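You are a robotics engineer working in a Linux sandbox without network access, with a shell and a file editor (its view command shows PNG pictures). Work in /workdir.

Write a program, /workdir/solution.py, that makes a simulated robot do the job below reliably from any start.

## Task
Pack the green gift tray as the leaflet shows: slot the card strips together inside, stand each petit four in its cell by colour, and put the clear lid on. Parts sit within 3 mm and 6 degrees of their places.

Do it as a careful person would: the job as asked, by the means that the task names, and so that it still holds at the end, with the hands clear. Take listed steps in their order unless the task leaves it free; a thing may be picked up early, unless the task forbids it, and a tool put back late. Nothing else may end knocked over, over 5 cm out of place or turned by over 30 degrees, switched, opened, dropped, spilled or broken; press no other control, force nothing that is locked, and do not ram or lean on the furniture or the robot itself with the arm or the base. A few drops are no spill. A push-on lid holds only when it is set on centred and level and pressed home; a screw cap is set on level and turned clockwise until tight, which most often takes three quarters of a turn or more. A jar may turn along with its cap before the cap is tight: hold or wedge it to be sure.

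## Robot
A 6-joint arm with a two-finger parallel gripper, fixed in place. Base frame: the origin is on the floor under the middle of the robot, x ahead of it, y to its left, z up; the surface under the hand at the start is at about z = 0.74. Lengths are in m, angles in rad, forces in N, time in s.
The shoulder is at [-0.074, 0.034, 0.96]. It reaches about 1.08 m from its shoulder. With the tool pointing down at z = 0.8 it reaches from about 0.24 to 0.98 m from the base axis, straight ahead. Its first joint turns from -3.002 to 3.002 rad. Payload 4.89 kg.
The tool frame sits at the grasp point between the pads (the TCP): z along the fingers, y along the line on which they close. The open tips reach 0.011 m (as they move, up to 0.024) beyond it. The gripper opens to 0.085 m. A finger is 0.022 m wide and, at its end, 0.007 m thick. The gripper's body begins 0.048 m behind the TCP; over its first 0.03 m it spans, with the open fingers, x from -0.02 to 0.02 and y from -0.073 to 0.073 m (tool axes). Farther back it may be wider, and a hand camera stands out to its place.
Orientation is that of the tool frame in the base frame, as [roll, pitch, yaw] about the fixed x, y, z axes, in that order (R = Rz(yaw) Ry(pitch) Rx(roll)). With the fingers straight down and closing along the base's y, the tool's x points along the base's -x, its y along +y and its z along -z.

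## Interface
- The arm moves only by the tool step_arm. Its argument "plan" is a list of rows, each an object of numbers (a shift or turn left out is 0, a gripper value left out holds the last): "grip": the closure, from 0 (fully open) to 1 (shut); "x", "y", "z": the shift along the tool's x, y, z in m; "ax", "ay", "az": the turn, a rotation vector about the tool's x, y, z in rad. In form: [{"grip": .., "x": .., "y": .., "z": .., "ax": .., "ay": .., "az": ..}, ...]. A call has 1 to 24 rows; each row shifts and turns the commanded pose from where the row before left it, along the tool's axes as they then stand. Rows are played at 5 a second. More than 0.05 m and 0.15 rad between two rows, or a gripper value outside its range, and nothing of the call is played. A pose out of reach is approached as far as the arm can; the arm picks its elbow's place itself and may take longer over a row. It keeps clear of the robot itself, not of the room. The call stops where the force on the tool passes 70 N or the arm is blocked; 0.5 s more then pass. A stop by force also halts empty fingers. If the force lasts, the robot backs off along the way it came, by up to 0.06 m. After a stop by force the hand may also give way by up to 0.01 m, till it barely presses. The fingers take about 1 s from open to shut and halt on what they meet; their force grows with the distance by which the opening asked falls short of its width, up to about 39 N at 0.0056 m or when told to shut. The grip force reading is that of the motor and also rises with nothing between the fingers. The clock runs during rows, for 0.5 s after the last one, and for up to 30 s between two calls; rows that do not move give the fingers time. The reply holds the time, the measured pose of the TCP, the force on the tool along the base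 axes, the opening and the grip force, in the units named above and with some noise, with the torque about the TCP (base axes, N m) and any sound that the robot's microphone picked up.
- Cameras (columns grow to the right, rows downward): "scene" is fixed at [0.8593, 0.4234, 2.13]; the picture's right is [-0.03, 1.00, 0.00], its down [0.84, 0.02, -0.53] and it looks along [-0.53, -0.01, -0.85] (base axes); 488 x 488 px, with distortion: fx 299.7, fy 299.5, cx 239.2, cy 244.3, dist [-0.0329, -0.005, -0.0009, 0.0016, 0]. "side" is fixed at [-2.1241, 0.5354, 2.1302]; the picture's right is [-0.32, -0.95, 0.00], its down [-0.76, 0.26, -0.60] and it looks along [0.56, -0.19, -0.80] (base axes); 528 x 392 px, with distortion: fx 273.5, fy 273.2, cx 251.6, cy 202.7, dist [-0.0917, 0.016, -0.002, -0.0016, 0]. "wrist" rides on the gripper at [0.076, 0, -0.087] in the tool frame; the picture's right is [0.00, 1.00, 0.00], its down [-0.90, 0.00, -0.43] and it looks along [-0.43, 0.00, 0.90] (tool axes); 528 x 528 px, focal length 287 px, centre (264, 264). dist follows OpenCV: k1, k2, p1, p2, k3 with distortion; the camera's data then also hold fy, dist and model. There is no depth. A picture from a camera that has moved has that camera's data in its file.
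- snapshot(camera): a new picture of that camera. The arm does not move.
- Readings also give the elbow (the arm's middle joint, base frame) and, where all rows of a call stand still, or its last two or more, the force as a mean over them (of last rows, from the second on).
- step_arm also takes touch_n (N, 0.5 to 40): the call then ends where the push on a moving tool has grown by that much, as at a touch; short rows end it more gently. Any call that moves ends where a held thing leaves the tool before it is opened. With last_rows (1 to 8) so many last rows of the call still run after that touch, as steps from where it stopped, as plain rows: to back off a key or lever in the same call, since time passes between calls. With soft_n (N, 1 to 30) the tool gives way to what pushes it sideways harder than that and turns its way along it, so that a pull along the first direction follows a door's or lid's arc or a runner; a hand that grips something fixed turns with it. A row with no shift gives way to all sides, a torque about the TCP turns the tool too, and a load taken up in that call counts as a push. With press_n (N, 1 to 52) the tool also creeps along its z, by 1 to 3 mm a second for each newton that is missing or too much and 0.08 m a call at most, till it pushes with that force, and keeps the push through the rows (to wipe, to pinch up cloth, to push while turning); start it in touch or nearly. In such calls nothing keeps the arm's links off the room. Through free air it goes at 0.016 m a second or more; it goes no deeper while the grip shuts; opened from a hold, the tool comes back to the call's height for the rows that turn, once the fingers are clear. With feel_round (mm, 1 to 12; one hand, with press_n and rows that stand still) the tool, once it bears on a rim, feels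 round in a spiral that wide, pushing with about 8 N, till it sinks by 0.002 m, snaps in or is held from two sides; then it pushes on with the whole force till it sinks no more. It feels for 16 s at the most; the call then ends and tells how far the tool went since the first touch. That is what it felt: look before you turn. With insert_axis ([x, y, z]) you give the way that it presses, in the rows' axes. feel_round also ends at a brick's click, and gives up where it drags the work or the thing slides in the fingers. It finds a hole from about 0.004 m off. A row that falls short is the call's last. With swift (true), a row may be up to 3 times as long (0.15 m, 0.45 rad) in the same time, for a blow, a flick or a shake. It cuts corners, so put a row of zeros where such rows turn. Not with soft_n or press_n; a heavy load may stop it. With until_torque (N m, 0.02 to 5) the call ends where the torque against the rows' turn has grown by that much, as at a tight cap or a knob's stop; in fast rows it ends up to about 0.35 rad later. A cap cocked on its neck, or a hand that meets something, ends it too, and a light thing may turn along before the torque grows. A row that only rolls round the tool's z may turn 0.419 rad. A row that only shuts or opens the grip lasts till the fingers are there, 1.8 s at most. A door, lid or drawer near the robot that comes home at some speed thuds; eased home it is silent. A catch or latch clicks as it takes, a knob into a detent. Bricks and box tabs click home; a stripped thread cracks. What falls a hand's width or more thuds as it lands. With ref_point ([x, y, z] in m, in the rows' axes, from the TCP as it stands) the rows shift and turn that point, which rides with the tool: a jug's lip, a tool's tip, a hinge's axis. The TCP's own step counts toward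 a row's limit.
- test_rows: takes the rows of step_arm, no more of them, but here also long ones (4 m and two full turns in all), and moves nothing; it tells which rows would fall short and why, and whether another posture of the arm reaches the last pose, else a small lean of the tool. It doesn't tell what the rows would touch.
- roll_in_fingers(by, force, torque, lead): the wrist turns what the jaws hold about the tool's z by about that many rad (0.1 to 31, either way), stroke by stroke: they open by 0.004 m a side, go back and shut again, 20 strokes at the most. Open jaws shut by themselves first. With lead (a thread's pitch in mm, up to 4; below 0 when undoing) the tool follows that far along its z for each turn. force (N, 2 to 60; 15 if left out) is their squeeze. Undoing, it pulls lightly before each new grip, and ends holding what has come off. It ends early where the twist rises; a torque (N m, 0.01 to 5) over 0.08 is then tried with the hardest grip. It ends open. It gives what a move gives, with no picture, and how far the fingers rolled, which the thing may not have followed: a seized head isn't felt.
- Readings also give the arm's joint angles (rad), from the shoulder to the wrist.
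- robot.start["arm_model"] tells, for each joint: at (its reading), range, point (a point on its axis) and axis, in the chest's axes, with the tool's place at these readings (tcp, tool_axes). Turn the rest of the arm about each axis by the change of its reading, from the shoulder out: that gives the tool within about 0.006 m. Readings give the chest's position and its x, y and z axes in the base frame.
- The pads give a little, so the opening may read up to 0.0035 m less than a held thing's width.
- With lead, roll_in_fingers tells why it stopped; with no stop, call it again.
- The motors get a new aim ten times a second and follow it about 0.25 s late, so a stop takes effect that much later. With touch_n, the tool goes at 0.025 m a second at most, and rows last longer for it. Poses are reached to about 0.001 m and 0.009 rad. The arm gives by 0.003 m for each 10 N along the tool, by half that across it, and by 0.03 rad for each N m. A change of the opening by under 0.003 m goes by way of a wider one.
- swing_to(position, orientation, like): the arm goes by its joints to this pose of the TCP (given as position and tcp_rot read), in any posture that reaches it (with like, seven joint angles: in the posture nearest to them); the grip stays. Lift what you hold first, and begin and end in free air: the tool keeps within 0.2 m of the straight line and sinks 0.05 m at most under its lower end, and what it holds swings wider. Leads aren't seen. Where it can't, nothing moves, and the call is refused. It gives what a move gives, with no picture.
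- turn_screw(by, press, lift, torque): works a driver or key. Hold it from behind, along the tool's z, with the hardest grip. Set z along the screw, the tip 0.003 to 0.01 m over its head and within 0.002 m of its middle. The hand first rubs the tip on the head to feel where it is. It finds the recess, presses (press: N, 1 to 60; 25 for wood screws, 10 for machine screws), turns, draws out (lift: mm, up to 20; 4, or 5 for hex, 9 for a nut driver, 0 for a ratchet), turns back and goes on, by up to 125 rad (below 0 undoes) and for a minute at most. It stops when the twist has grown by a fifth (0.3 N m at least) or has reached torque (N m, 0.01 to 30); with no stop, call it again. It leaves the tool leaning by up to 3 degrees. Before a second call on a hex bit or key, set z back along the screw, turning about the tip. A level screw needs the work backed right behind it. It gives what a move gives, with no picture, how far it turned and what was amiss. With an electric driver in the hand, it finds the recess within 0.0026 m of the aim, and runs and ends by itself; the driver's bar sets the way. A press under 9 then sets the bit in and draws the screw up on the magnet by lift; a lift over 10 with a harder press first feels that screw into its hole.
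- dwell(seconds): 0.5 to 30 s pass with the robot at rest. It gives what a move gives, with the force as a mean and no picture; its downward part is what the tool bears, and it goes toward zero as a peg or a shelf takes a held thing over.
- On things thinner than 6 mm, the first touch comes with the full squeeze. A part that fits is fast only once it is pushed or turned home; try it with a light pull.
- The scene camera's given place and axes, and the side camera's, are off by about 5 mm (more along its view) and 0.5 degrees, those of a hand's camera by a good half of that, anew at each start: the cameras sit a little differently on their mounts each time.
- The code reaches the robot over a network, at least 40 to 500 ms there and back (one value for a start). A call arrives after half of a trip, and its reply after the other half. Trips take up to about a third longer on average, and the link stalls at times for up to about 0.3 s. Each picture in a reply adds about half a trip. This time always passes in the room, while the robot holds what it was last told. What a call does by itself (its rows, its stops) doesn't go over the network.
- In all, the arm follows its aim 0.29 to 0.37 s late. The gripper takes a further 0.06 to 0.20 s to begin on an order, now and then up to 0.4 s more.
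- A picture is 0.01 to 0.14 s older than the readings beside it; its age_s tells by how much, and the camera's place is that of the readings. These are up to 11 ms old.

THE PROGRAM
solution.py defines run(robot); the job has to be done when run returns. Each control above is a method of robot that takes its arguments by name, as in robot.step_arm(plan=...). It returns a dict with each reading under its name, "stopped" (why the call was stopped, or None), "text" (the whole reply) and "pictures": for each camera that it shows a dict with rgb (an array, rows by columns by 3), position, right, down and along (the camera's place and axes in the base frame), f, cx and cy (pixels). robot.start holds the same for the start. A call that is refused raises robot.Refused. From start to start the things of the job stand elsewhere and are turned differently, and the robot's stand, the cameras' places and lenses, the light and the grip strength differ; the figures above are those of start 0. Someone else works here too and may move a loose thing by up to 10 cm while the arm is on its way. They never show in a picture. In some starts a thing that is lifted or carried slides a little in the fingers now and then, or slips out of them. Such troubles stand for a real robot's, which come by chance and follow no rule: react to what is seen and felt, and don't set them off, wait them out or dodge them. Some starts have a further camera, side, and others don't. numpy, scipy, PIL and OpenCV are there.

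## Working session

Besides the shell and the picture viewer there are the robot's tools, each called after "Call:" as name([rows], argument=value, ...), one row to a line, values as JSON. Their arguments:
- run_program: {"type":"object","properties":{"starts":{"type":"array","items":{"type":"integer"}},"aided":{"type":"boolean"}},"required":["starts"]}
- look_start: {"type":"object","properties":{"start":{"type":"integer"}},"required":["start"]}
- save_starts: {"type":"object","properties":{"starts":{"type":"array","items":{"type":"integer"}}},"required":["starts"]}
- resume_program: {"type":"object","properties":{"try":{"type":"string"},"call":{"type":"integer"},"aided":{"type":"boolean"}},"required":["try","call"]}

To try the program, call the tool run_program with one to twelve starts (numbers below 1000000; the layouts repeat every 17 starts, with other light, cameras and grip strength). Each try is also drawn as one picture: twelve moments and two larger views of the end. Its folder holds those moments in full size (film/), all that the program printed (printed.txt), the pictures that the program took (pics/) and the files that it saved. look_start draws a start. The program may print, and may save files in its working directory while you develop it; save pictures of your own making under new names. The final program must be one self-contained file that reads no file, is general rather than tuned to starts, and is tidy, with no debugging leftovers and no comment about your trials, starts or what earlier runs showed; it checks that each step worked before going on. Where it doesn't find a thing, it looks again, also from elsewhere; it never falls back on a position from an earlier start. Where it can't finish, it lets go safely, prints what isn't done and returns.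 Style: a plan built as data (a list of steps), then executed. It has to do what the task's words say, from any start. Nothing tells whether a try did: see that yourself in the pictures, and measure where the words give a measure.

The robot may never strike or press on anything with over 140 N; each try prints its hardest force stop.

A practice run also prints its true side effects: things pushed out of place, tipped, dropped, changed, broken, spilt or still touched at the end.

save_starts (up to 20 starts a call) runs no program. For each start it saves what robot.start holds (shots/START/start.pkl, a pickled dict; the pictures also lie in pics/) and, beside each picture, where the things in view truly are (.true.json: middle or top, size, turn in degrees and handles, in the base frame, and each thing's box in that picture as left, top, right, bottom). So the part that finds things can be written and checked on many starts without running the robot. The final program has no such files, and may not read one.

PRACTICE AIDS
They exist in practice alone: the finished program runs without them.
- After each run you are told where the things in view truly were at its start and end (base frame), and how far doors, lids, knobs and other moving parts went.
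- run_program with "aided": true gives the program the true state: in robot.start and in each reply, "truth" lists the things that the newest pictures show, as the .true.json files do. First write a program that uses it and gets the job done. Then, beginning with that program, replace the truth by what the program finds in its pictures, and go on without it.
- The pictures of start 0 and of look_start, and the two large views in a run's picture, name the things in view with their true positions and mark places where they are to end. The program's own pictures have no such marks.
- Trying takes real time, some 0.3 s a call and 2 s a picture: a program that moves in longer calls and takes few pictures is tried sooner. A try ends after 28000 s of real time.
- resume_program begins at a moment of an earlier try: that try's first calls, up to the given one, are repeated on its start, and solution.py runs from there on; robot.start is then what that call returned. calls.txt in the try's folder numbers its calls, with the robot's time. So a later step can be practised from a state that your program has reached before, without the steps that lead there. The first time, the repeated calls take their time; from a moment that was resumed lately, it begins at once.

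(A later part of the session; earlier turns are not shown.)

```bash
cd /workdir && cat src/b_fallen.py && cat src/b_find.py
```

```text
# ---------------------------------------------------------------- things that have fallen
# A fallen thing's place is its middle, with z toward what should be its top. Its "body" is a set
# of points on it, with their normals and the layer of evidence that each is scored on.


def strip_body(kind):
    """Both faces of a strip (layer 0) and a margin round it (layer 1)."""
    half, high = STRIP_LENGTH[kind] / 2, STRIP_HEIGHT / 2
    along = np.linspace(-1, 1, 16 if kind == "short" else 24) * (half - 0.001)
    face = [(x, z) for x in along for z in np.linspace(-1, 1, 6) * (high - 0.001)]
    margin = [(x, side * (high + 0.0015)) for x in along for side in (-1, 1)]
    margin += [(side * (half + 0.0015), z) for z in np.linspace(-high, high, 8) for side in (-1, 1)]
    points = np.array([(x, side * STRIP_THICKNESS / 2, z) for x, z in face + margin for side in (-1, 1)])
    return points, np.sign(points * [0, 1, 0]), np.repeat([0] * len(face) + [1] * len(margin), 2)


def cake_body():
    """A petit four's icing (layer 0), paper cup (1), piping (2) and the icing between the piping (3)."""
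    def circle(radius, z, count, normal, layer):
        out = [np.array([np.cos(a), np.sin(a), 0]) for a in np.linspace(0, 2 * np.pi, count, endpoint=False)]
        return [(radius * o + (z - CAKE_HEIGHT / 2) * UP, o if normal is None else normal, layer) for o in out]

    parts = [circle(0.0155, z / 1000, 28, None, 0) for z in (13.5, 17.2, 21, 24.7, 28.5)]
    parts += [circle(0.0157, z / 1000, 28, None, 1) for z in (1, 4.5, 7.5, 10.5)]
    parts += [circle(radius / 1000, 0, count, -UP, 1) for radius, count in ((4, 8), (9, 18), (13.5, 28))]
    parts += [circle(radius / 1000, 0.0303, count, UP, 3) for radius, count in ((6.5, 14), (13, 24))]
    parts += [circle(0.002, 0.0325, 6, UP, 2), circle(RING_RADIUS, CAKE_HEIGHT, 20, UP, 2)]
    return tuple(np.array(column) for column in zip(*sum(parts, [])))


def evidence(view, kind, known):
    """For each layer of a thing's body, how each pixel speaks for or against it; 0 on known things."""
    free = view.on_table.copy()
    for block in known:
        ring = [np.sign(way) * block.half + way * (block.radius + 0.001) for way in
                (np.array([np.cos(a), np.sin(a)]) for a in np.linspace(0.3, 0.3 + 2 * np.pi, 13))]
        corners = [(*xy, z) for xy in ring for z in (0, -STRIP_HEIGHT - 0.004 * (kind in CAKE_COLOURS))]
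        cv2.fillConvexPoly(free, cv2.convexHull(view.project(to_base(block.place, corners)).astype(np.int32)), 0)
    card, wall = view.mask("card"), view.mask("wall")
    if kind in STRIP_LENGTH:
        layers = [2 * card - 1 + wall, -2 * card]
    else:
        icing, cup = view.mask(kind), view.mask("brown")
        piping = {"brown": card, "pink": view.mask("red"), "green": cup}[kind]
        against = (1 - np.maximum.reduce([card, wall, icing, cup, piping]))
        between = np.minimum(icing, 1 - piping)
        layers = [icing - against, cup - against, 2 * piping - against, between - 26 / 19 * piping - against]
    return np.stack([cv2.GaussianBlur(layer, (0, 0), 0.8) * free for layer in layers])


def agreement(views, evidences, body, places):
    """For each place: the evidence on a body there, averaged over the body as the views see it."""
    points, normals, layer = body
    axes = axes_of(places).transpose(0, 2, 1)
    points, normals = places[:, None, :3] + points @ axes, normals @ axes
    total = 0
    for view, layers in zip(views, evidences):
        rays = view.at - points
        facing = np.maximum((rays * normals).sum(-1) / np.linalg.norm(rays, axis=-1), 0)
        column, row = np.moveaxis(np.clip(view.project(points) + 0.5, 0, len(view.rgb) - 1).astype(int), 2, 0)
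        total = total + (facing * layers[layer, row, column]).mean(1)
    return total / len(views)


def evolve(score, places, turn, chance):
    """The best place, and its score, found by scattering ever closer round the best ones so far."""
    for round_ in range(24):
        scores = np.concatenate([score(part) for part in np.array_split(places, len(places) // 300 + 1)])
        best = places[np.argsort(-scores)[:max(60 - 5 * round_, 8)]]
        brood = np.repeat(best, 600 // len(best), 0)
        change = chance.normal(size=brood.shape) * chance.random((len(brood), 1)) * 0.87 ** round_
        axes = Rotation.from_euler("ZYX", brood[:, 3:]) * Rotation.from_rotvec(change[:, 3:] * turn)
        places = np.r_[best, np.c_[brood[:, :3] + 0.01 * change[:, :3], axes.as_euler("ZYX")]]
    return best[0], scores.max()


def fit_fallen(views, kind, known, centre, reach):
    """The likeliest place of a thing that is none of the known ones, and how well it agrees."""
    evidences = [evidence(view, kind, known) for view in views]
    plane, step, is_strip = place_at(centre, TABLE + 0.02), 0.002, kind in STRIP_LENGTH
    signs = mosaic(views, lambda v: evidences[views.index(v)][:2].max(0), plane, (reach, reach), step)
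    spots = np.argwhere(cv2.blur(signs, (2, 2) if is_strip else (7, 7)) > 0.35)[:, ::-1] - len(signs) // 2
    if not len(spots):
        return plane, 0.0
    chance, count = np.random.default_rng(0), 12000
    places = np.c_[plane[:2] + step * spots[chance.integers(len(spots), size=count)],
                   TABLE + chance.uniform(0, 0.05, count), Rotation.random(count, chance).as_euler("ZYX")]
    if is_strip:
        places[:, 4] *= 0.03 / STRIP_LENGTH[kind]
        body, turn = strip_body(kind), np.array([0.4, 0.02, 0.02]) / [1, *[STRIP_LENGTH[kind]] * 2]
    else:
        body, turn = cake_body(), 0.6
    lowest = TABLE + (0 if is_strip else 0.014)
    place, score = evolve(lambda q: agreement(views, evidences, body, q) - 10 * np.maximum(lowest - q[:, 2], 0),
                          places, turn, chance)
    return (right_way_up(views, kind, place) if is_strip else place), score


def right_way_up(views, kind, strip):
    """The strip's place, turned over if need be so that its slots open on the proper edge."""
    slots = [0.0] if kind == "short" else [x for other, x in STRIPS if other == "short"]
    points = np.array([(x + dx, 0, z if kind == "long" else -z) for x in slots
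                       for dx in np.linspace(-0.003, 0.003, 7) for z in np.linspace(0.003, 0.011, 5)])
    ways = strip, within(strip, 0, 0, 0, 0, 0, np.pi)
    card = [sum(sample(view.mask("card"), view.project(to_base(way, points))).mean() for view in views) for way in ways]
    log('slots', card)  #DBG
    return ways[int(np.argmin(card))]


# ---------------------------------------------------------------- the card strips

def rack_shapes(x, y):
    inside = box(x, y, *RACK_HALF)
    return [share(inside) - share(box(x, y, *np.add(RACK_HALF, 0.025)) & ~inside)]


def find_rack(views, centre, half):
    """The rough place of the wooden rack, or None."""
    plane, step = place_at(centre, TABLE + RACK_HEIGHT), 0.004
    wood = mosaic(views, lambda v: v.mask("wood"), plane, (half, half), step)
    score, rack = best_match([wood], rack_shapes, 0.21, plane, step, np.radians(np.arange(0, 180, 2)))
    return place_at(rack, TABLE, nearest_turn(rack[3], heading(rack))) if score > 0.45 else None


def match_rack(view, rack, reach):
    spots = [np.linspace(-0.9, 0.9, 30) * half for half in RACK_HALF[::-1]]
    outline = wall_outline(to_local(rack, view.at), RACK_HALF, np.array([[0, 0], [0, RACK_HEIGHT]]), spots, (1,))
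    return Edges(view, 100 * (view.tint[1] - view.tint[0]), rack, *outline, reach)


def fit_rack(view, rack):
    """The rack's exact place from one view and a rough place, or None."""
    rack, _, agreed = fit_outline([view], match_rack, rack, [0.02, 0.02, FIXED, 0.2, FIXED, FIXED], (8, 5, 3))
    log('fit_rack', round(agreed, 2))  #DBG
    return place_at(rack, TABLE, rack[3]) if agreed > 0.5 else None


def find_table(views, rack):
    """The table's working area: from the near edge, where the warm floor ends, to beyond the rack."""
    def warmth(view):
        r, b, _ = view.tint
        return np.where(np.hypot(r, b) < 0.42, np.clip(r - b, -0.1, 0.2), -0.05).astype(np.float32)

    def edge(frame):
        fall = -gaussian_filter1d(mosaic(views, warmth, frame, (0.13, 0.3), step).mean(0), 2, order=1)
        return fall.max(), within(frame, (fall.argmax() - len(fall) // 2) * step)

    step, corner = 0.003, within(rack, -RACK_HALF[0])
    frames = [within(within(corner, 0, 0, 0, turn), -0.05, 0.35) for turn in np.radians(np.arange(-25, 26))]
    _, near_edge = max(map(edge, frames), key=lambda pair: pair[0])
    return Block(within(near_edge, 0.252, -0.04), (0.25, 0.56), 0)


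def card_lines(view, place, half, step):
    """From above: how much a thin line along x is brighter than both its sides."""
    blue, seen = view.from_above(np.log(view.rgb[..., 2] + 10), place, half, step)
    blue = cv2.GaussianBlur(blue, (0, 0), 0.0005 / step)
    aside = round(0.0035 / step)
    sides = np.maximum(np.roll(blue, aside, 0), np.roll(blue, -aside, 0))
    return (blue - sides) * seen


def find_strips(view, rack):
    """The kinds and rough places of the strips that stand in the rack."""
    plane, step = raised(rack, RACKED_HEIGHT), 0.001
    lines = card_lines(view, plane, RACK_HALF + (0.025, 0.01), step)
    bright = (cv2.blur(lines, (7, 1)) > 0.28).astype(np.uint8)
    bright = cv2.morphologyEx(bright, cv2.MORPH_CLOSE, np.ones((1, 21), np.uint8))
    count, labels = cv2.connectedComponents(cv2.dilate(bright, np.ones((2, 1), np.uint8)))
    strips = []
    for label in range(1, count):
        y, x = (np.array(np.nonzero(labels == label)).T - np.array(lines.shape) // 2).T * step
        for kind, length in STRIP_LENGTH.items():
            if abs(np.ptp(x) - length) < 0.15 * length:
                slope, side = np.polyfit(x, y, 1)
                middle = (x.min() + x.max()) / 2
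                strips.append((kind, within(plane, middle, side + slope * middle, 0, np.arctan(slope))))
    return strips


def peak(values):
    """The index of the highest value, to a fraction of a step."""
    k = int(np.clip(np.argmax(values), 1, len(values) - 2))
    before, top, after = values[k - 1:k + 2]
    return k + np.clip(0.5 * (before - after) / min(before - 2 * top + after, -1e-9), -1, 1)


def fit_line(view, strip, half, leeway):
    """A standing strip's place, shifted sideways and turned onto its bright upper edge, or None."""
    step = 0.0005
    for aside in (leeway, 0.007):
        lines = card_lines(view, strip, (half - 0.005, aside), step)
        x = (np.arange(lines.shape[1]) - lines.shape[1] // 2) * step
        spots = np.array([(x[part].mean(), (peak(lines[:, part].mean(1)) - len(lines) // 2) * step)
                          for part in np.array_split(np.arange(len(x)), 10)
                          if lines[:, part].mean(1).max() > 0.1])
        if len(spots) < 5:
            return None
        side, slope = solve(lambda q: (q[0] + q[1] * spots[:, 0] - spots[:, 1]) / 5e-4,
                            np.array([np.median(spots[:, 1]), 0]), 1, 0.0, [1, 1])
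        strip = within(strip, 0, side, 0, np.arctan(slope))
    return strip


def fit_end(view, strip, kind):
    """A standing strip's place, shifted along its x till its near end is where that is seen, or None."""
    step = 0.00025
    blue, _ = view.from_above(view.rgb[..., 2], within(strip, -STRIP_LENGTH[kind] / 2), (0.011, 0.004), step)
    middle = len(blue) // 2
    line = blue[middle - 2:middle + 3].mean(0) - blue[[0, 1, 2, -3, -2, -1]].mean(0)
    rise = gaussian_filter1d(line, 0.0007 / step, order=1)
    log('fit_end', round(float(rise.max()), 1), mm((peak(rise) - len(rise) // 2) * step))  #DBG
    return within(strip, (peak(rise) - len(rise) // 2) * step) if rise.max() > 2 else None


# ---------------------------------------------------------------- the petits fours

def summits(score, least, step):
    """Local maxima at least 25 mm apart, as (x, y) from the map's middle, the highest first."""
    score, found = score.copy(), []
    while score.max() > least:
        cell = np.unravel_index(score.argmax(), score.shape)
        found.append((np.array(cell) - np.array(score.shape) // 2)[::-1] * step)
        cv2.circle(score, (int(cell[1]), int(cell[0])), round(0.025 / step), -1.0, -1)
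    return found


def find_cakes(view, plane, half):
    """Upright petits fours with their tops near a plane, by the ring and dot: colours and rough places."""
    step = 0.001
    radius = np.hypot(*np.mgrid[-13:14, -13:14]) * step
    disc = share((radius < 0.0132).astype(np.float32))
    pattern = ((radius < 0.0044) | (np.abs(radius - RING_RADIUS) < 0.001)).astype(np.float32)
    pattern = cv2.GaussianBlur(pattern, (0, 0), 1.0)
    pattern = pattern - (pattern * disc).sum()
    pattern *= disc / np.sqrt((pattern ** 2 * disc).sum())

    def mean(image):
        return cv2.filter2D(view.from_above(image, plane, half, step)[0], -1, disc)

    level, seen = view.from_above(np.log(view.rgb[..., 1] + 10), plane, half, step)
    level -= level.mean()
    spread = cv2.filter2D(level ** 2, -1, disc) - cv2.filter2D(level, -1, disc) ** 2
    match = cv2.filter2D(level, -1, pattern) / np.sqrt(np.maximum(spread, 0) + 0.05 ** 2)
    match *= cv2.filter2D(seen.astype(np.float32), -1, disc, borderType=cv2.BORDER_CONSTANT) > 0.97
    pink, green = mean(view.mask("pink")), mean(view.mask("green"))
    scores = {"pink": -match * (pink > 0.6), "green": -match * (green > 0.35), "brown": 0.8 * match * (green < 0.2)}
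    return [(colour, within(plane, *spot))
            for colour, score in scores.items() for spot in summits(score, 0.4, step)]


def fit_ring(views, colour, cake, height_spread, tilt_spread=FIXED):
    """A petit four's exact place from close views of its ring, or None."""
    angle = np.linspace(0, 2 * np.pi, 36, endpoint=False)
    out = np.stack([np.cos(angle), np.sin(angle), 0 * angle], 1)
    tangents = np.cross(UP, out)
    outline = (np.r_[out * (RING_RADIUS - 0.001), out * (RING_RADIUS + 0.001)],
               np.r_[tangents, tangents], np.r_[out, -out])

    def match(view, place, reach):
        return Edges(view, view.rgb[..., 1] * (1 if colour == "brown" else -1), place, *outline, reach)

    cake, points, agreed = fit_outline(views, match, cake, [0.01, 0.01, height_spread, FIXED, tilt_spread, FIXED],
                                       (3, 3, 2))
    fit_ring.last = agreed  #DBG
    return cake if agreed > 0.5 and len(points) > 30 * len(views) else None


def read_cells(view, tray):
    """The cells that are not empty: the colour and offset of what stands there, or None for anything else."""
    tops, cells = raised(tray, FLOOR + CAKE_HEIGHT), {}
    found = find_cakes(view, tops, TRAY_HALF + 0.015)
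    for cell in CELLS:
        gold, _ = view.from_above(view.mask("gold"), within(tops, *cell, -CAKE_HEIGHT / 2), (0.006, 0.006), 0.001)
        if gold.mean() < 0.6:
            cells[cell] = None
        for colour, rough in found:
            cake = fit_ring([view], colour, rough, FIXED) if apart(rough, within(tops, *cell)) < 0.012 else None
            if cake is not None:
                cells[cell] = colour, to_local(tray, cake[:3])[:2] - cell
    return cells


# ---------------------------------------------------------------- the lid

def ribbon_shapes(x, y):
    cross = box(x, y, *RIBBON_HALF) | box(x, y, *BOW_HALF)
    return [share(cross) - 2 * share(box(x, y, 0.07, 0.075) & ~cross)]


def find_lid(views, centre, half):
    """The rough place of the clear lid from the cross of its red ribbon and bow, or None."""
    plane, step = place_at(centre, TABLE + LID_HEIGHT + 0.004), 0.003
    red = mosaic(views, lambda v: v.mask("red"), plane, (half, half), step)
    score, lid = best_match([red], ribbon_shapes, 0.105, plane, step, np.radians(np.arange(0, 180, 3)))
    return place_at(lid, TABLE + LID_HEIGHT, nearest_turn(lid[3], heading(lid) - QUARTER)) if score > 0.3 else None


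def match_lid(view, lid, reach):
    outline = [([side * RIBBON_HALF[0], y, 0], [0, 1, 0], [-side, 0, 0])
               for side in (-1, 1) for y in np.r_[-49:-28:2, 29:50:2] / 1000]
    outline += [([x, side * RIBBON_HALF[1], 0], [1, 0, 0], [0, -side, 0])
                for side in (-1, 1) for x in np.linspace(-0.006, 0.006, 9)]
    return Edges(view, view.rgb[..., 0] - view.rgb[..., 1], lid, *np.moveaxis(outline, 1, 0), reach)


def fit_lid(views, lid, height_spread, turn_spread, tilt_spread=FIXED):
    """The lid's exact place from the edges of the ribbon across its top, or None."""
    spread = [0.02, 0.02, height_spread, turn_spread, FIXED, tilt_spread]
    lid, points, agreed = fit_outline(views, match_lid, lid, spread, (8, 5, 3, 2))
    log('fit_lid', round(agreed, 2), len(points))  #DBG
    return lid if agreed > 0.6 and len(points) > 20 * len(views) else None
```

```bash
cd /workdir && cat src/c_arm.py && cat src/z_dev.py
```

```text
# ---------------------------------------------------------------- the arm

class Arm:
    """Moves the tool by absolute poses, grips, and looks through the wrist camera."""

    def __init__(self, robot):
        self.robot, self.reading = robot, robot.start
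        self.pivot = np.array(robot.start["arm_model"]["point"][0][:2])
        self.aim = self.pose
        self.offset = robot.start["pictures"]["wrist"]["position"] - to_base(self.aim, TOOL_AXES @ CAMERA_AT)
        self.mount = np.zeros(6)

    @property
    def pose(self):
        axes = Rotation.from_euler("xyz", self.reading["tcp_rot"]).as_matrix() @ TOOL_AXES
        pose = place_of(self.reading["position"], axes)
        pose[3] = nearest_turn(pose[3], self.polar(pose)[1], 2 * np.pi)
        return pose

    @property
    def opening(self):
        return self.reading["gripper_width"]

    def polar(self, point):
        """Distance and bearing from the first joint's axis."""
        return apart(point, self.pivot), heading(np.subtract(point[:2], self.pivot))

    def in_range(self, pose):
        """The pose with its yaw within the last joint's range."""
        bearing = self.polar(pose)[1]
        turn = np.clip(nearest_turn(pose[3] - bearing, 0, 2 * np.pi), -2.95, 2.95)
        return np.r_[pose[:3], bearing + turn, pose[4:]]

    def leaning_out(self, pose, about=0.0):
        """The pose, its fingers tipped outward round a point so far beyond the TCP if the reach needs it."""
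        bearing = self.polar(pose)[1]
        for lean in np.arange(0, 0.9, 0.02):
            turn = Rotation.from_rotvec(lean * np.array([np.sin(bearing), -np.cos(bearing), 0]))
            axes = turn.as_matrix() @ axes_of(pose)
            leaning = place_of(to_base(pose, -about * UP) + about * axes[:, 2], axes)
            wrist = to_base(place_at(leaning, max(leaning[2], TRAVEL_HEIGHT)), axes[:, 2] * WRIST_BACK)
            if apart((self.polar(wrist)[0], wrist[2]), SHOULDER) < WRIST_REACH:
                break
        return self.in_range(leaning)

    def way(self, start, end, stride):
        """Poses from one to another, swinging round the first joint's axis."""
        start, end = (np.r_[self.polar(pose), pose[2:]] for pose in (start, end))
        change = end - start
        length = np.linalg.norm(change[:3] * [1, max(start[0], end[0]), 1])
        count = int(np.ceil(max(length / stride, np.abs(change[3:]).sum() / min(10 * stride, 0.13), 1)))
        return [np.r_[self.pivot + p[0] * np.array([np.cos(p[1]), np.sin(p[1])]), p[2:]]
                for p in np.linspace(start, end, count + 1)[1:]]

    def follow(self, poses, **options):
        """Play rows through the poses; tells whether a touch that was asked for ended them."""
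        for first in range(0, len(poses), 24):
            rows = []
            for pose in poses[first:first + 24]:
                axes = axes_of(self.aim) @ TOOL_AXES
                turn = Rotation.from_matrix(axes.T @ axes_of(pose) @ TOOL_AXES).as_rotvec()
                change = np.r_[(pose[:3] - self.aim[:3]) @ axes, turn]
                rows.append(dict(zip(("x", "y", "z", "ax", "ay", "az"), change.tolist())))
                self.aim = pose
            self.reading = self.robot.step_arm(plan=rows, **options)
            stop = self.reading["stopped"]
            if stop and "as was asked" in stop:
                return True
            if stop or "out of reach" in self.reading["text"]:
                self.aim = self.pose
                raise Trouble(stop or "a pose is out of reach")
        return False

    def move(self, goal, stride=0.04, by_way_of=()):
        """Go through free air to a pose."""
        goal = self.leaning_out(goal)
        corners, poses = [self.aim, *by_way_of, goal], []
        for start, end in zip(corners, corners[1:]):
            if np.abs(end - start).max() > 0.0002:
                poses += self.way(start, end, stride) + [end]
        self.follow(poses + [goal])
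        if (np.abs(self.pose - goal) > np.repeat((0.007, 0.03), 3)).any():
            self.aim = self.pose
            self.follow(self.way(self.aim, goal, stride) + [goal])

    def travel(self, goal, stride=0.04):
        """Like move, but up first, then across above everything on the table, then down."""
        goal = self.leaning_out(goal)
        far = apart(self.aim, goal) > 0.012 or np.abs(self.aim - goal)[3:].max() > 0.12
        corners = [raised(pose, max(TRAVEL_HEIGHT - pose[2], 0)) for pose in (self.aim, goal)]
        self.move(goal, stride, corners if far else ())

    def rise(self, height, stride=0.02):
        if self.aim[2] < height:
            self.move(raised(self.aim, height - self.aim[2]), stride)

    def feel(self, poses, force, stride=0.002):
        """Go slowly through the poses till the push grows by `force`; tells how far from the last that was.

        Slow moves are the exact ones, so what is left over after one goes toward correcting the aim.
        """
        poses = [self.in_range(pose) for pose in poses]
        for goal in poses:
            change, weights = goal - self.aim, np.repeat((1, 0.04), 3)
            if self.follow(self.way(self.aim, goal, stride), touch_n=force):
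                self.aim = goal + change * ((self.pose - goal) * weights @ change) / (change * weights @ change)
                return max(np.linalg.norm((self.aim - poses[-1])[:3]), 0.0001)
        log('  feel', mm(self.pose - self.aim))  #DBG
        self.aim = self.aim + 0.35 * (self.pose - self.aim)
        return 0.0

    def grip(self, opening):
        closure = float(np.clip(1 - opening / FULL_OPENING, 0, 1))
        self.reading = self.robot.step_arm(plan=[{"grip": closure}, {"z": 0.0}, {"z": 0.0}])

    def look(self, table):
        picture = self.robot.snapshot(camera="wrist")["pictures"]["wrist"]
        return View(picture, self.opening, self.offset, self.mount, table)


# ---------------------------------------------------------------- choosing a grip

# A grip that "lands" goes on till the fingertips touch what the thing lies on.
Grip = namedtuple("Grip", "pose opening width merit lands by_way_of", defaults=(0.0, False, ()))


def grip_at(tips, left, up, opening, width, merit=0.0, lands=False):
    """The grip with the fingertips' middle at a point, closing along `left`, the wrist toward `up`."""
    up = up - left * (up @ left)
    up = up / np.linalg.norm(up)
    pose = place_of(tips + up * tip_reach(width), np.stack([np.cross(left, up), left, up], 1))
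    return Grip(pose, opening, width, merit, lands)


@lru_cache(maxsize=None)
def hand_points(opening):
    """Points on the fingers, the gripper's body and the camera, in a pose's axes."""
    tip, half = -tip_reach(0), opening / 2
    levels = [(tip + z, 0.011, half, half + thick) for z, thick in
              ((0, 0.0075), (0.005, 0.008), (0.01, 0.009), (0.015, 0.012), (0.02, 0.016), (0.03, 0.022))]
    levels += [(0.015, 0.021, half, half + 0.03), (0.048, 0.021, 0, 0.073), (0.08, 0.045, 0, 0.073)]
    points = [(x, side * y, z) for z, wide, inner, outer in levels for side in (-1, 1)
              for x in np.linspace(-wide, wide, 7) for y in np.linspace(inner, outer, 3)]
    return np.array(points + [(x, y, 0.075) for x in (-0.1, -0.06) for y in (-0.025, 0.025)])


def room(grip, blocks):
    """The least distance between the open hand at a grip and the blocks."""
    points = to_base(grip.pose, hand_points(grip.opening) + (0.003 * grip.lands + tip_reach(0) - tip_reach(grip.width)) * UP)
    least = np.inf
    for block in blocks:
        local = to_local(block.place, points)
        out = np.abs(local[:, :2]) - block.half
        aside = np.hypot(*np.maximum(out, 0).T) + np.minimum(out.max(1), 0) - block.radius
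        least = min(least, np.maximum(aside, local[:, 2]).min())
    return least


def best_grip(grips, blocks):
    """The grip with the most merit and room, or None where the hand fits nowhere."""
    rated = [(room(grip, blocks), grip) for grip in grips if axes_of(grip.pose)[2, 2] > 0.55]
    rated = [(4 * min(space, 0.003) + grip.merit, grip) for space, grip in rated if space > 0.0004]
    return max(rated, key=lambda pair: pair[0], default=(0, None))[1]


def squared(inside):
    """A thing's place in a pose's axes, once the shutting fingers have centred it and turned it square."""
    axes = axes_of(inside)
    side = axes[:, np.argmax(np.abs(axes[1]))]
    angle = np.arccos(min(abs(side[1]), 1))
    turn = Rotation.from_rotvec(np.cross(side * np.sign(side[1]), [0, 1, 0]) / np.sinc(angle / np.pi))
    return place_of(inside[:3] * [1, abs(inside[1]) > 0.011, 1], turn.as_matrix() @ axes)


def along_strip(kind):
    last = STRIP_LENGTH[kind] / 2 - 0.0115
    return np.linspace(-last, last, 5 if kind == "short" else 17)


def face_grips(kind, strip, edge, bearing):
    """Pinches of a fallen strip's faces from its upper (1) or lower (-1) edge."""
    along, _, up = (axes_of(strip) * edge).T
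    for way, slack in product((along, -along), (0.2, 0.4, 0.6)):
        frame = place_of(np.zeros(3), np.stack([way, np.cross(up, way), up], 1))
        frame[5] -= np.clip(frame[5], -slack, slack)
        for x, depth in product(along_strip(kind), (0.006, 0.009, 0.013)):
            tips = strip[:3] + x * along + (STRIP_HEIGHT / 2 - depth) * up
            merit = depth - 0.02 * abs(x) - 0.01 * slack + 0.001 * np.cos(frame[3] - bearing)
            yield grip_at(tips, *axes_of(frame).T[1:], 0.014, STRIP_THICKNESS, merit)


def face_up(strip):
    """A lying strip's place with z out of its upper face and y toward its upper edge."""
    _, normal, left = axes_of(strip).T
    up = normal * np.sign(normal[2])
    flat = place_of(strip[:3], np.stack([np.cross(left, up), left, up], 1))
    flat[5] *= abs(flat[5]) > 0.12
    return flat


def edge_grips(kind, flat):
    """Grips across a lying strip's height, the hand tipped a little so that the pads' corners get down to it."""
    along, left, up = axes_of(flat).T
    for x, gap in product(along_strip(kind), (0.002, 0.0035, 0.005)):
        yield grip_at(flat[:3] + (x + 0.011) * along + 0.0003 * up, left, up - 0.12 * along,
                      STRIP_HEIGHT + 2 * gap, STRIP_HEIGHT, 2 * gap - 0.03 * abs(x), lands=True)


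def cake_grips(middle, axis, bearing):
    """Grips from above on a petit four whose axis has any direction."""
    steep, ahead = abs(axis[2]), heading(axis)
    across = [(bearing + turn, -0.002 * abs(turn)) for turn in np.radians(np.arange(-90, 91, 10))]
    high = middle + np.sign(axis[2]) * axis * CAKE_HEIGHT / 2
    top = np.r_[middle[:2] + (high - middle)[:2] * steep, high[2]]
    sides = [(top, np.array([-np.sin(yaw), np.cos(yaw), 0]), merit)
             for yaw, merit in (across if steep > 0.95 else [(ahead, 0.0)])]
    if steep < 0.5:
        sides.append((middle + UP * CAKE_WIDTH / 2, axis, -0.008))
    best = 0.008 if axis[2] > 0.95 else 0.014       # a shallow hold lets an upright one down deep into its cell
    return [grip_at(point - depth * UP, left, UP, CAKE_WIDTH + 2 * gap, CAKE_WIDTH, merit + gap - 2 * abs(depth - best))
            for point, left, merit in sides for depth in (0.006, 0.008, 0.011, 0.014) for gap in (0.003, 0.006)
            if point[2] - depth > TABLE + 0.0115]


def cell_grip(tray, middle):
    """A grip on a petit four in a cell: one finger first nudges it toward the wall, to get down beside it."""
    x, y, _ = to_local(tray, middle[:3])
    over, down = GRID_TOP + 0.001, FLOOR + (0.023 if axes_of(middle)[2, 2] > 0.95 else 0.0212)
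    path = [(min(abs(y) + 0.0025, 0.0315), over), (0.0355, over), (0.0315, over), (0.0315, down)]
    poses = [within(tray, x, np.sign(y) * out, height + tip_reach(0.042)) for out, height in path]
    return Grip(poses[-1], 0.042, CAKE_WIDTH, by_way_of=poses[:-1])


def mm(v):
    return None if v is None else np.round(np.asarray(v, float) * 1000, 1).tolist()


def log(*a):
    with open('log.txt', 'a') as f:
        print(*a, file=f)


class Recorder:
    def __init__(s, robot):
        s.r, s.start, s.n, s.Refused = robot, robot.start, 0, robot.Refused
        import pickle
        pickle.dump({k: v for k, v in robot.start.items() if k != 'pictures'}, open('start.pkl', 'wb'))

    def __getattr__(s, name):
        def call(**k):
            s.n += 1
            r = getattr(s.r, name)(**k)
            if name == 'snapshot':
                log('  #%d pic' % s.n)
                if 'truth' in r:
                    import pickle
                    with open('truth.pkl', 'ab') as f:
                        pickle.dump((s.n, r['truth']), f)
            elif 'position' in r:
                extra = r['text'].split('\n')
                extra = [l for l in extra if not any(l.startswith(x) for x in ('clock', 'position', 'tcp_rot', 'force', 'torque', 'gripper_width', 'grasp_force', 'joint angles', 'elbow', 'chest', 'joints allow'))]
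                o = {a: b for a, b in k.items() if a != 'plan'}
                log('  #%d t%.1f n%d' % (s.n, r['clock'], len(k.get('plan', []))), o or '', mm(r['position']), r['tcp_rot'], 'F', r['force'], 'T', r['torque'], 'w', r['gripper_width'], r['grasp_force'], ' '.join(extra)[:200])
            return r
        return call


def keep(job):
    import pickle
    def plain(v):
        return tuple(v) if isinstance(v, Block) else v
    with open('states.pkl', 'ab') as f:
        pickle.dump((job.arm.robot.n, {k: plain(v) for k, v in vars(job).items() if k != 'arm'}, {k: v for k, v in vars(job.arm).items() if k not in ('robot', 'reading')}), f)


def new_job(robot):
    if 'RESUME' not in globals():
        return Job(robot)
    import pickle, base64
    n, j, a = pickle.loads(base64.b64decode(RESUME))
    job, arm = Job.__new__(Job), Arm.__new__(Arm)
    vars(job).update(j); vars(arm).update(a); job.arm, arm.robot, robot.n = arm, robot, n
    job.table = job.table and Block(*job.table)
    arm.reading = robot.step_arm(plan=[{"z": 0.0}])
    log('mount', mm(arm.mount), mm(job.tray), 0); log('offset', mm(arm.offset))
    return job
```

```bash
cd /workdir && sed -n 1,400p src/d_job.py
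```

```text
# ---------------------------------------------------------------- the job

# Views of the tray for checking the camera: (ahead of its middle, height, quarter turns, pitch).
CALIBRATION_VIEWS = [(0.09, 0.82, -1, 0), (0, 0.91, -1, 0), (0, 1.05, 0, 0), (-0.1, 0.87, 0, -0.35),
                     (0.02, 0.88, 0, 0.35), (0, 0.91, 1, 0), (0.09, 0.82, 1, 0)]
STRIP_GRIP = {"long": (-0.045, 0, 0.0085), "short": (0.027, 0, 0.0085)}     # the TCP from a strip's place
# A strip is barely shorter than the tray is wide, so one lower corner goes in first and meets its wall:
# (that corner's distance ahead of its place, its height over the floor, how far it dips under the other).
STRIP_PATH = [(-0.003, 0.036, 0.009), (-0.003, 0.0153, 0.009), (0.001, 0.0153, 0.009),
              (0.002, 0.0153, 0), (0.0015, -0.003, 0)]
# The lid goes on in the same way, one long rim first.
LID_PATH = [(0.0025, 0.04, 0.012), (0.0025, 0.0145, 0.012), (-0.001, 0.0145, 0.012),
            (-0.001, 0.0145, 0), (-0.001, -0.006, 0)]
SPARE_SPOT = (0.0, -0.135)            # bare table beside the rack, in the rack's axes
BENCH_SPOTS = [(-0.05, -0.01), (0.03, -0.01), (0.11, -0.01)]                # on the empty rack


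def strip_block(kind, strip):
    return Block(strip, (STRIP_LENGTH[kind] / 2, 0), STRIP_THICKNESS / 2)


def cake_block(cake):
    return Block(raised(cake, 0.002), (0, 0), CAKE_WIDTH / 2 + 0.0005)


class Workplace:
    """What is known of the table, how to look at it, and how to take hold of things."""

    def __init__(self, robot):
        self.arm = Arm(robot)
        self.table = self.tray = self.rack = self.lid = None
        self.racked = []              # (kind, place) of the strips that stand in the rack
        self.slotted = {}             # (kind, x) of the strips in the tray: how far each is twisted
        self.loose = []               # (colour, place) of the upright petits fours outside the tray
        self.cells = {}               # as read_cells gives them
        self.held = None              # the kind of thing in the hand, and the pose in that thing's axes
        self.lost = None              # the kind of thing that went astray, and about where

    # ------------------------------------------------------------ what stands where

    def slot(self, kind, x):
        return within(self.tray, x, 0, GRID_TOP, 0 if kind == "long" else QUARTER)

    def standing_strips(self):
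        slotted = [(kind, within(self.slot(kind, x), 0, 0, 0, twist)) for (kind, x), twist in self.slotted.items()]
        return [strip_block(*strip) for strip in self.racked + slotted]

    def standing_cakes(self):
        packed = [(found[0], within(self.tray, *cell + found[1], FLOOR + CAKE_HEIGHT))
                  for cell, found in self.cells.items() if found]
        return self.loose + packed

    def blocks(self, but=None):
        """Everything that the hand must keep clear of, but a petit four at a given place."""
        walls = [Block(within(self.tray, *side * way * (TRAY_HALF + 0.0015), WALL[:, 1].max()), TRAY_HALF * way[::-1], 0.0015)
                 for way in np.eye(2) for side in (-1, 1)]
        cakes = [cake_block(cake) for _, cake in self.standing_cakes() if but is None or apart(cake, but) > 0.015]
        return walls + cakes + self.standing_strips() + [
            Block(place_at(TABLE_MIDDLE, TABLE), (2, 2), 0), Block(raised(self.tray, FLOOR), TRAY_HALF + 0.009, 0),
            Block(raised(self.rack, RACK_HEIGHT), RACK_HALF, 0), Block(self.lid, LID_HALF, 0),
            Block(raised(self.lid, KNOT_HEIGHT), BOW_HALF, 0)]

    def on_rack(self, place):
        return box(*to_local(self.rack, place[:3])[:2], *RACK_HALF)

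    def cell_of(self, place):
        x, y, _ = to_local(self.tray, place[:3])
        return next((cell for cell in CELLS if box(x - cell[0], y - cell[1], CELL / 2 + 0.001, CELL / 2 + 0.001)), None)

    # ------------------------------------------------------------ looking

    def look_from(self, pose, stride=0.04):
        self.arm.travel(pose, stride)
        return self.arm.look(self.table)

    def look_down(self, position, height):
        return self.look_from(place_at(position, height, self.arm.polar(position)[1]))

    def survey(self, lean=-0.1):
        """Look over the table from high up, for the rough places of everything."""
        arm, views = self.arm, []
        arm.rise(1.0, 0.04)
        if not self.held:
            arm.grip(FULL_OPENING)
        for bearing in np.radians([85, 47, 12]):
            arm.travel(place_at(arm.pivot, 1.18, bearing, lean, ahead=0.5))
            views.append(arm.look(self.table))
        for name, find in (("tray", find_tray), ("rack", find_rack), ("lid", find_lid)):
            before = getattr(self, name)
            place = before if self.held and self.held[0] == name else find(views, TABLE_MIDDLE, 0.7)
            if place is None:
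                if lean < -0.2:
                    raise Trouble(f"the {name} is nowhere to be seen")
                return self.survey(lean - 0.12)
            if name == "tray" and before is not None:
                place[3] = nearest_turn(place[3], before[3])
            setattr(self, name, place)
        self.table, self.loose = self.table or find_table(views, self.rack), []
        for view in views:
            self.note_cakes(view, TABLE_MIDDLE, 0.7, forget=0)
        log('survey', mm(self.tray), mm(self.rack), mm(self.lid), [(c, mm(p[:2])) for c, p in self.loose])  #DBG
        return views

    def note_cakes(self, view, centre, half, forget=0.03):
        """Take note of the upright petits fours round a position, and forget any that are gone from it."""
        self.loose = [(colour, cake) for colour, cake in self.loose if apart(cake, centre) > forget]
        found = find_cakes(view, place_at(centre, TABLE + 0.002 + CAKE_HEIGHT), (half, half))
        found = [cake for cake in found if not self.on_rack(cake[1]) and self.cell_of(cake[1]) is None]
        if not self.racked and apart(centre, self.rack) < half + 0.15:
            found += find_cakes(view, raised(self.rack, RACK_HEIGHT + CAKE_HEIGHT), RACK_HALF)
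        for colour, cake in found:
            self.loose = [other for other in self.loose if apart(other[1], cake) > 0.028] + [(colour, cake)]

    def look_at_tray(self, pose_for, stride=0.04):
        """A view from the pose that pose_for() gives for the tray's place, once that place is confirmed."""
        for attempt in range(4):
            view = self.look_from(pose_for(), stride)
            tray = fit_tray(view, self.tray)
            log('tray', None if tray is None else mm((tray - self.tray)[[0, 1, 3]]))  #DBG
            if tray is not None and apart(tray, self.tray) < 0.006 and abs(tray[3] - self.tray[3]) < 0.05:
                self.tray = tray
                return view
            if tray is None:
                view = self.look_from(place_at(self.tray, 1.0 + 0.03 * attempt, self.tray[3] + QUARTER), stride)
                rough = find_tray([view], self.tray, 0.35)
                if rough is None:
                    self.survey()
                    continue
                rough[3] = nearest_turn(rough[3], self.tray[3])
                tray = fit_tray(view, rough)
                tray = rough if tray is None else tray
            self.tray = tray
        raise Trouble("the tray is not clearly seen")

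    def inspect(self):
        """Look at what is in the tray."""
        view = self.look_at_tray(lambda: place_at(self.tray, 0.93, self.tray[3] + QUARTER))
        for kind, x in self.slotted:
            self.note_strip(view, kind, x)
        self.cells = read_cells(view, self.tray)
        log('inspect', mm(list(self.slotted.values())), {(round(c[0] / CELL + 2.5), int(c[1] > 0)): f and (f[0][0], mm(f[1])) for c, f in self.cells.items()})  #DBG
        return view

    def note_strip(self, view, kind, x):
        seen = fit_line(view, self.slot(kind, x), STRIP_LENGTH[kind] / 2, 0.014)
        log('  line', kind, None if seen is None else mm(relative(self.slot(kind, x), seen)[[1, 3]])) if (kind, x) not in self.slotted else 0  #DBG
        if seen is not None and apart(seen, self.slot(kind, x)) < 0.003:
            self.slotted[kind, x] = relative(self.slot(kind, x), seen)[3]

    def look_at_rack(self):
        for _ in range(2):
            view = self.look_from(place_at(self.rack, 1.05, self.rack[3], ahead=0.02))
            rough = find_rack([view], self.rack, 0.35)
            rack = None if rough is None else fit_rack(view, rough)
            if rack is not None:
                self.rack, self.racked = rack, find_strips(view, rack)
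                log('rack', mm(rack[[0, 1, 3]]), ''.join(k[0] for k, _ in self.racked))  #DBG
                return
            self.survey()
        raise Trouble("the rack is not clearly seen")

    def known_things(self, kind):
        return self.standing_strips() if kind in STRIP_LENGTH else [cake_block(c) for _, c in self.standing_cakes()]

    def best_fit(self, kinds, view_sets, centre, reach, ruled_out=()):
        fits = [(kind, *fit_fallen(views, kind, self.known_things(kind) + list(ruled_out), centre, reach))
                for views in view_sets for kind in kinds]
        kind, place, score = max(fits, key=lambda fit: fit[2])
        log('fit', len(view_sets[0]), kind, mm(place[:3]), np.degrees(place[3:]).round().tolist(), 'up', axes_of(place)[:, 2].round(2).tolist(), score)  #DBG
        return (kind, place) if score > 0.05 else None

    def sightings(self, kinds, near):
        """Spots where a fallen thing may be: a given one, then those seen round it, then those seen anywhere."""
        yield near
        ruled_out = []
        for look, centre, reach in ((lambda: [self.look_down(near, 1.0)], near, 0.25), (self.survey, TABLE_MIDDLE, 0.65)):
            view_sets = [[view] for view in look()]
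            for _ in range(3):
                found = self.best_fit(kinds, view_sets, centre, reach, ruled_out)
                if found is None:
                    break
                yield found[1]
                ruled_out.append(Block(place_at(found[1], found[1][2] + 0.013), (0, 0), 0.03))

    def find_fallen(self, kinds, near):
        """The kind and exact place of a fallen thing, confirmed from three sides."""
        self.arm.grip(FULL_OPENING)
        height, reach = (0.93, 0.12) if "long" in kinds else (0.85, 0.04)
        for spot in self.sightings(kinds, near):
            for _ in range(2):
                bearing = self.arm.polar(spot)[1]
                views = [self.look_from(place_at(spot, height, bearing + turn, ahead=-0.02)) for turn in (2.1, 0, -2.1)]
                found = self.best_fit(kinds, [views], spot, reach)
                if found is None:
                    break
                if apart(found[1], spot) < 0.7 * reach:
                    return found
                spot = found[1]
        raise Trouble("what has fallen is nowhere to be seen")

    # ------------------------------------------------------------ taking and letting go

    def take(self, kind, thing, grip):
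        """Come down along the fingers onto a thing, grip it, check the grip and lift."""
        arm, beyond = self.arm, 0.003 * grip.lands
        way = [*grip.by_way_of, within(grip.pose, 0, 0, -beyond)]
        arm.grip(grip.opening)
        arm.travel(within(way[0], 0, 0, 0.028))
        left = arm.feel(way, 2.5, 0.002 if grip.lands or grip.by_way_of else 0.004)
        log('take', kind, mm(grip.pose), grip.opening, 'left', mm(left))  #DBG
        if left > 0.002 + 2 * beyond:
            raise Trouble("the fingers met something on the way down")
        if grip.lands:
            arm.move(raised(arm.aim, -0.001))
        self.shut(kind, thing, grip)
        arm.move(raised(arm.aim, 0.02), 0.005)

    def shut(self, kind, thing, grip):
        arm = self.arm
        arm.grip(0)
        if not max(grip.width - 0.006, 0.001) < arm.opening < grip.width + 0.006:
            arm.grip(grip.opening)
            raise Trouble(f"the fingers did not get the {kind} one")
        self.held = kind, relative(squared(relative(arm.pose, thing)), np.zeros(6))

    def holding_at(self, place):
        """The pose that brings the held thing to a place."""
        return within(place, *self.held[1])

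    def held_place(self, pose):
        return within(pose, *relative(self.held[1], np.zeros(6)))

    def check_hold(self):
        if self.arm.opening < 0.001:
            raise Trouble("the held thing has slipped out")

    def set_down(self, pose, leeway=0.008):
        """Carry the held thing to a pose and lower it till it stands."""
        self.arm.travel(raised(pose, 0.02), 0.03)
        left = self.arm.feel([raised(pose, -leeway)], 2)
        log('set_down', mm(left - leeway))  #DBG
        self.check_hold()

    def let_go(self, margin=0.01):
        self.check_hold()
        self.arm.grip(self.arm.opening + margin)
        self.held = None
        self.arm.move(raised(self.arm.aim, 0.04), 0.01)


class Job(Workplace):
    """The steps that pack the tray, each with its test, and the ways to put right what went wrong."""

    calibrated = closed = False
    lid_home = None

    # ------------------------------------------------------------ getting ready

    def is_calibrated(self):
        return self.calibrated

    def calibrate(self):
        """Find everything, then how the camera sits on its mount from views all round the tray."""
        self.survey()
        self.look_at_tray(lambda: place_at(self.tray, 1.05, self.tray[3] + QUARTER))
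        views = [self.look_from(place_at(self.tray, height, self.tray[3] + QUARTER * (1 + turn), pitch, ahead))
                 for ahead, height, turn, pitch in CALIBRATION_VIEWS]
        mount, tray, worst = fit_mount(views, self.tray)
        log('mount', mm(mount), mm(tray), worst)  #DBG
        if worst > 0.8:
            raise Trouble("the views of the tray do not agree")
        self.arm.mount, self.tray, self.calibrated = mount, tray, True

    def tidy(self):
        """After a trouble: free the hand, and see to whatever has gone astray."""
        arm = self.arm
        if self.held and arm.opening < 0.001:
            self.lost, self.held = (self.held[0], self.held_place(arm.aim)), None
        arm.rise(TRAVEL_HEIGHT)
        if self.held:
            kind = self.held[0]
            (self.put_lid_back if kind == "lid" else self.lay_strip_aside if kind in STRIP_LENGTH else self.bench_cake)()
        if self.lost and self.lost[0] not in STRIP_LENGTH:
            (kind, near), self.lost = self.lost, None
            self.retrieve_lid(near) if kind == "lid" else self.retrieve_cake(kind, near)

    # ------------------------------------------------------------ the strips

    def is_slotted(self, kind, x):
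        return abs(self.slotted.get((kind, x), np.inf)) < 0.06

    def slot_strip(self, kind, x):
        if (kind, x) in self.slotted:
            return self.straighten(kind, x)
        self.take_strip(kind)
        short_of = self.lower_strip(kind, x)
        for _ in range(2):
            if short_of > 0.008:
                self.regrip_strip()
                short_of = self.lower_strip(kind, x)
        if short_of > 0.008:
            raise Trouble("the strip does not go in")
        self.let_go()
        self.lost = kind, self.slot(kind, x)
        if abs(short_of) > 0.002:
            self.press_home(kind, x)
        self.note_strip(self.inspect(), kind, x)
        if (kind, x) not in self.slotted:
            raise Trouble("the strip is not seen in its place")
        self.lost = None

    def strip_grip(self, kind, strip):
        return Grip(within(strip, *STRIP_GRIP[kind]), 0.014, STRIP_THICKNESS)

    def take_strip(self, kind):
        """Take a strip that has gone astray, else the nearest one in the rack."""
        self.look_at_rack()
        strips = [place for other, place in self.racked if other == kind]
        wanted = sum(other == kind and (other, x) not in self.slotted for other, x in STRIPS)
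        if len(strips) < wanted:
            return self.pick_up_strip(kind, self.lost[1] if self.lost else (self.rack + self.tray) / 2)
        strip = min(strips, key=lambda place: self.arm.polar(place)[0])
        view = self.look_from(raised(self.strip_grip(kind, strip).pose, 0.08))
        piece = STRIP_GRIP[kind][0] - STRIP_GRIP["short"][0]
        seen = fit_line(view, within(strip, piece), STRIP_LENGTH["short"] / 2, 0.01)
        seen = None if seen is None else fit_end(view, within(seen, -piece), kind)
        if seen is None:
            raise Trouble("the strip is not where it was")
        self.take(kind, seen, self.strip_grip(kind, seen))
        self.racked = [other for other in self.racked if other[1] is not strip]

    def lower_strip(self, kind, x):
        """Lower the held strip into its place, one end first; tells how far short of the floor it stopped."""
        arm = self.arm
        view = self.look_at_tray(lambda: raised(self.holding_at(self.slot(kind, x)), 0.075), 0.03)
        self.check_hold()
        seen = fit_end(view, self.held_place(view.pose), kind)
        if seen is None:
            return np.inf
        self.held = kind, relative(seen, view.pose)
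        end = STRIP_LENGTH[kind] / 2
        corners = [within(self.slot(kind, x), end + ahead, 0, height - STRIP_HEIGHT, 0, dip / (2 * end))
                   for ahead, height, dip in STRIP_PATH]
        poses = [self.holding_at(within(corner, -end, 0, STRIP_HEIGHT)) for corner in corners]
        arm.move(poses[0], 0.02)
        short_of = arm.feel(poses[1:], 5) + STRIP_PATH[-1][1]
        log('short_of', mm(short_of))  #DBG
        return short_of

    def press_home(self, kind, x):
        """Push a strip down with the shut fingers, and feel that it is down."""
        self.arm.grip(0)
        pose = raised(self.slot(kind, x), tip_reach(0))
        self.arm.move(raised(pose, 0.016), 0.01)
        high = self.arm.feel([raised(pose, -0.004)], 5) - 0.004
        log('press_home', mm(high))  #DBG
        if abs(high) > 0.0025:
            raise Trouble("the strip does not go home")

    def straighten(self, kind, x):
        """Turn a twisted strip square by shutting the fingers on its end, just over the wall."""
        end = STRIP_LENGTH[kind] / 2
        opening = 2 * abs(self.slotted[kind, x]) * end + 0.01
        pose = within(self.slot(kind, x), -end - 0.004, 0, tip_reach(0) - 0.004)
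        self.arm.grip(opening)
        self.arm.travel(raised(pose, 0.02))
        if not self.arm.feel([pose], 2):
            self.arm.grip(0)
            self.arm.grip(0.008)
        self.inspect()

    def regrip_strip(self):
        """Stand the held strip on the table, loosen the fingers, and grip it anew in the usual way."""
        arm, kind = self.arm, self.held[0]
        self.set_down(self.holding_at(within(self.rack, *SPARE_SPOT, STRIP_HEIGHT)), 0.012)
        strip = self.held_place(arm.aim)
        strip = place_at(strip, TABLE + STRIP_HEIGHT, strip[3])
        arm.grip(0.007)
        self.held, self.lost = None, (kind, strip)
        grip = self.strip_grip(kind, strip)
        arm.move(grip.pose, 0.006)
        self.shut(kind, strip, grip)

    def lay_strip_aside(self):
        """Lay the held strip flat on the table beside the rack."""
        kind, spot = self.held[0], within(self.rack, *SPARE_SPOT)
        pose = self.held[1]
        self.set_down(within(spot, pose[0], 0, tip_reach(0) + 0.012, 0, 0, -0.3), 0.012)
        self.let_go(0.04)
        self.lost = kind, spot

    def pick_up_strip(self, kind, strip):
        """Get a fallen strip into the hand by its upper edge, standing it up against the rack if need be."""
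        for _ in range(6):
            self.lost = kind, strip
            _, strip = self.find_fallen([kind], strip)
            blocks, bearing, upright = self.blocks(), self.arm.polar(strip)[1], axes_of(strip)[2, 2] > 0
            pinch = best_grip(face_grips(kind, strip, 1 if upright else -1, bearing), blocks)
```

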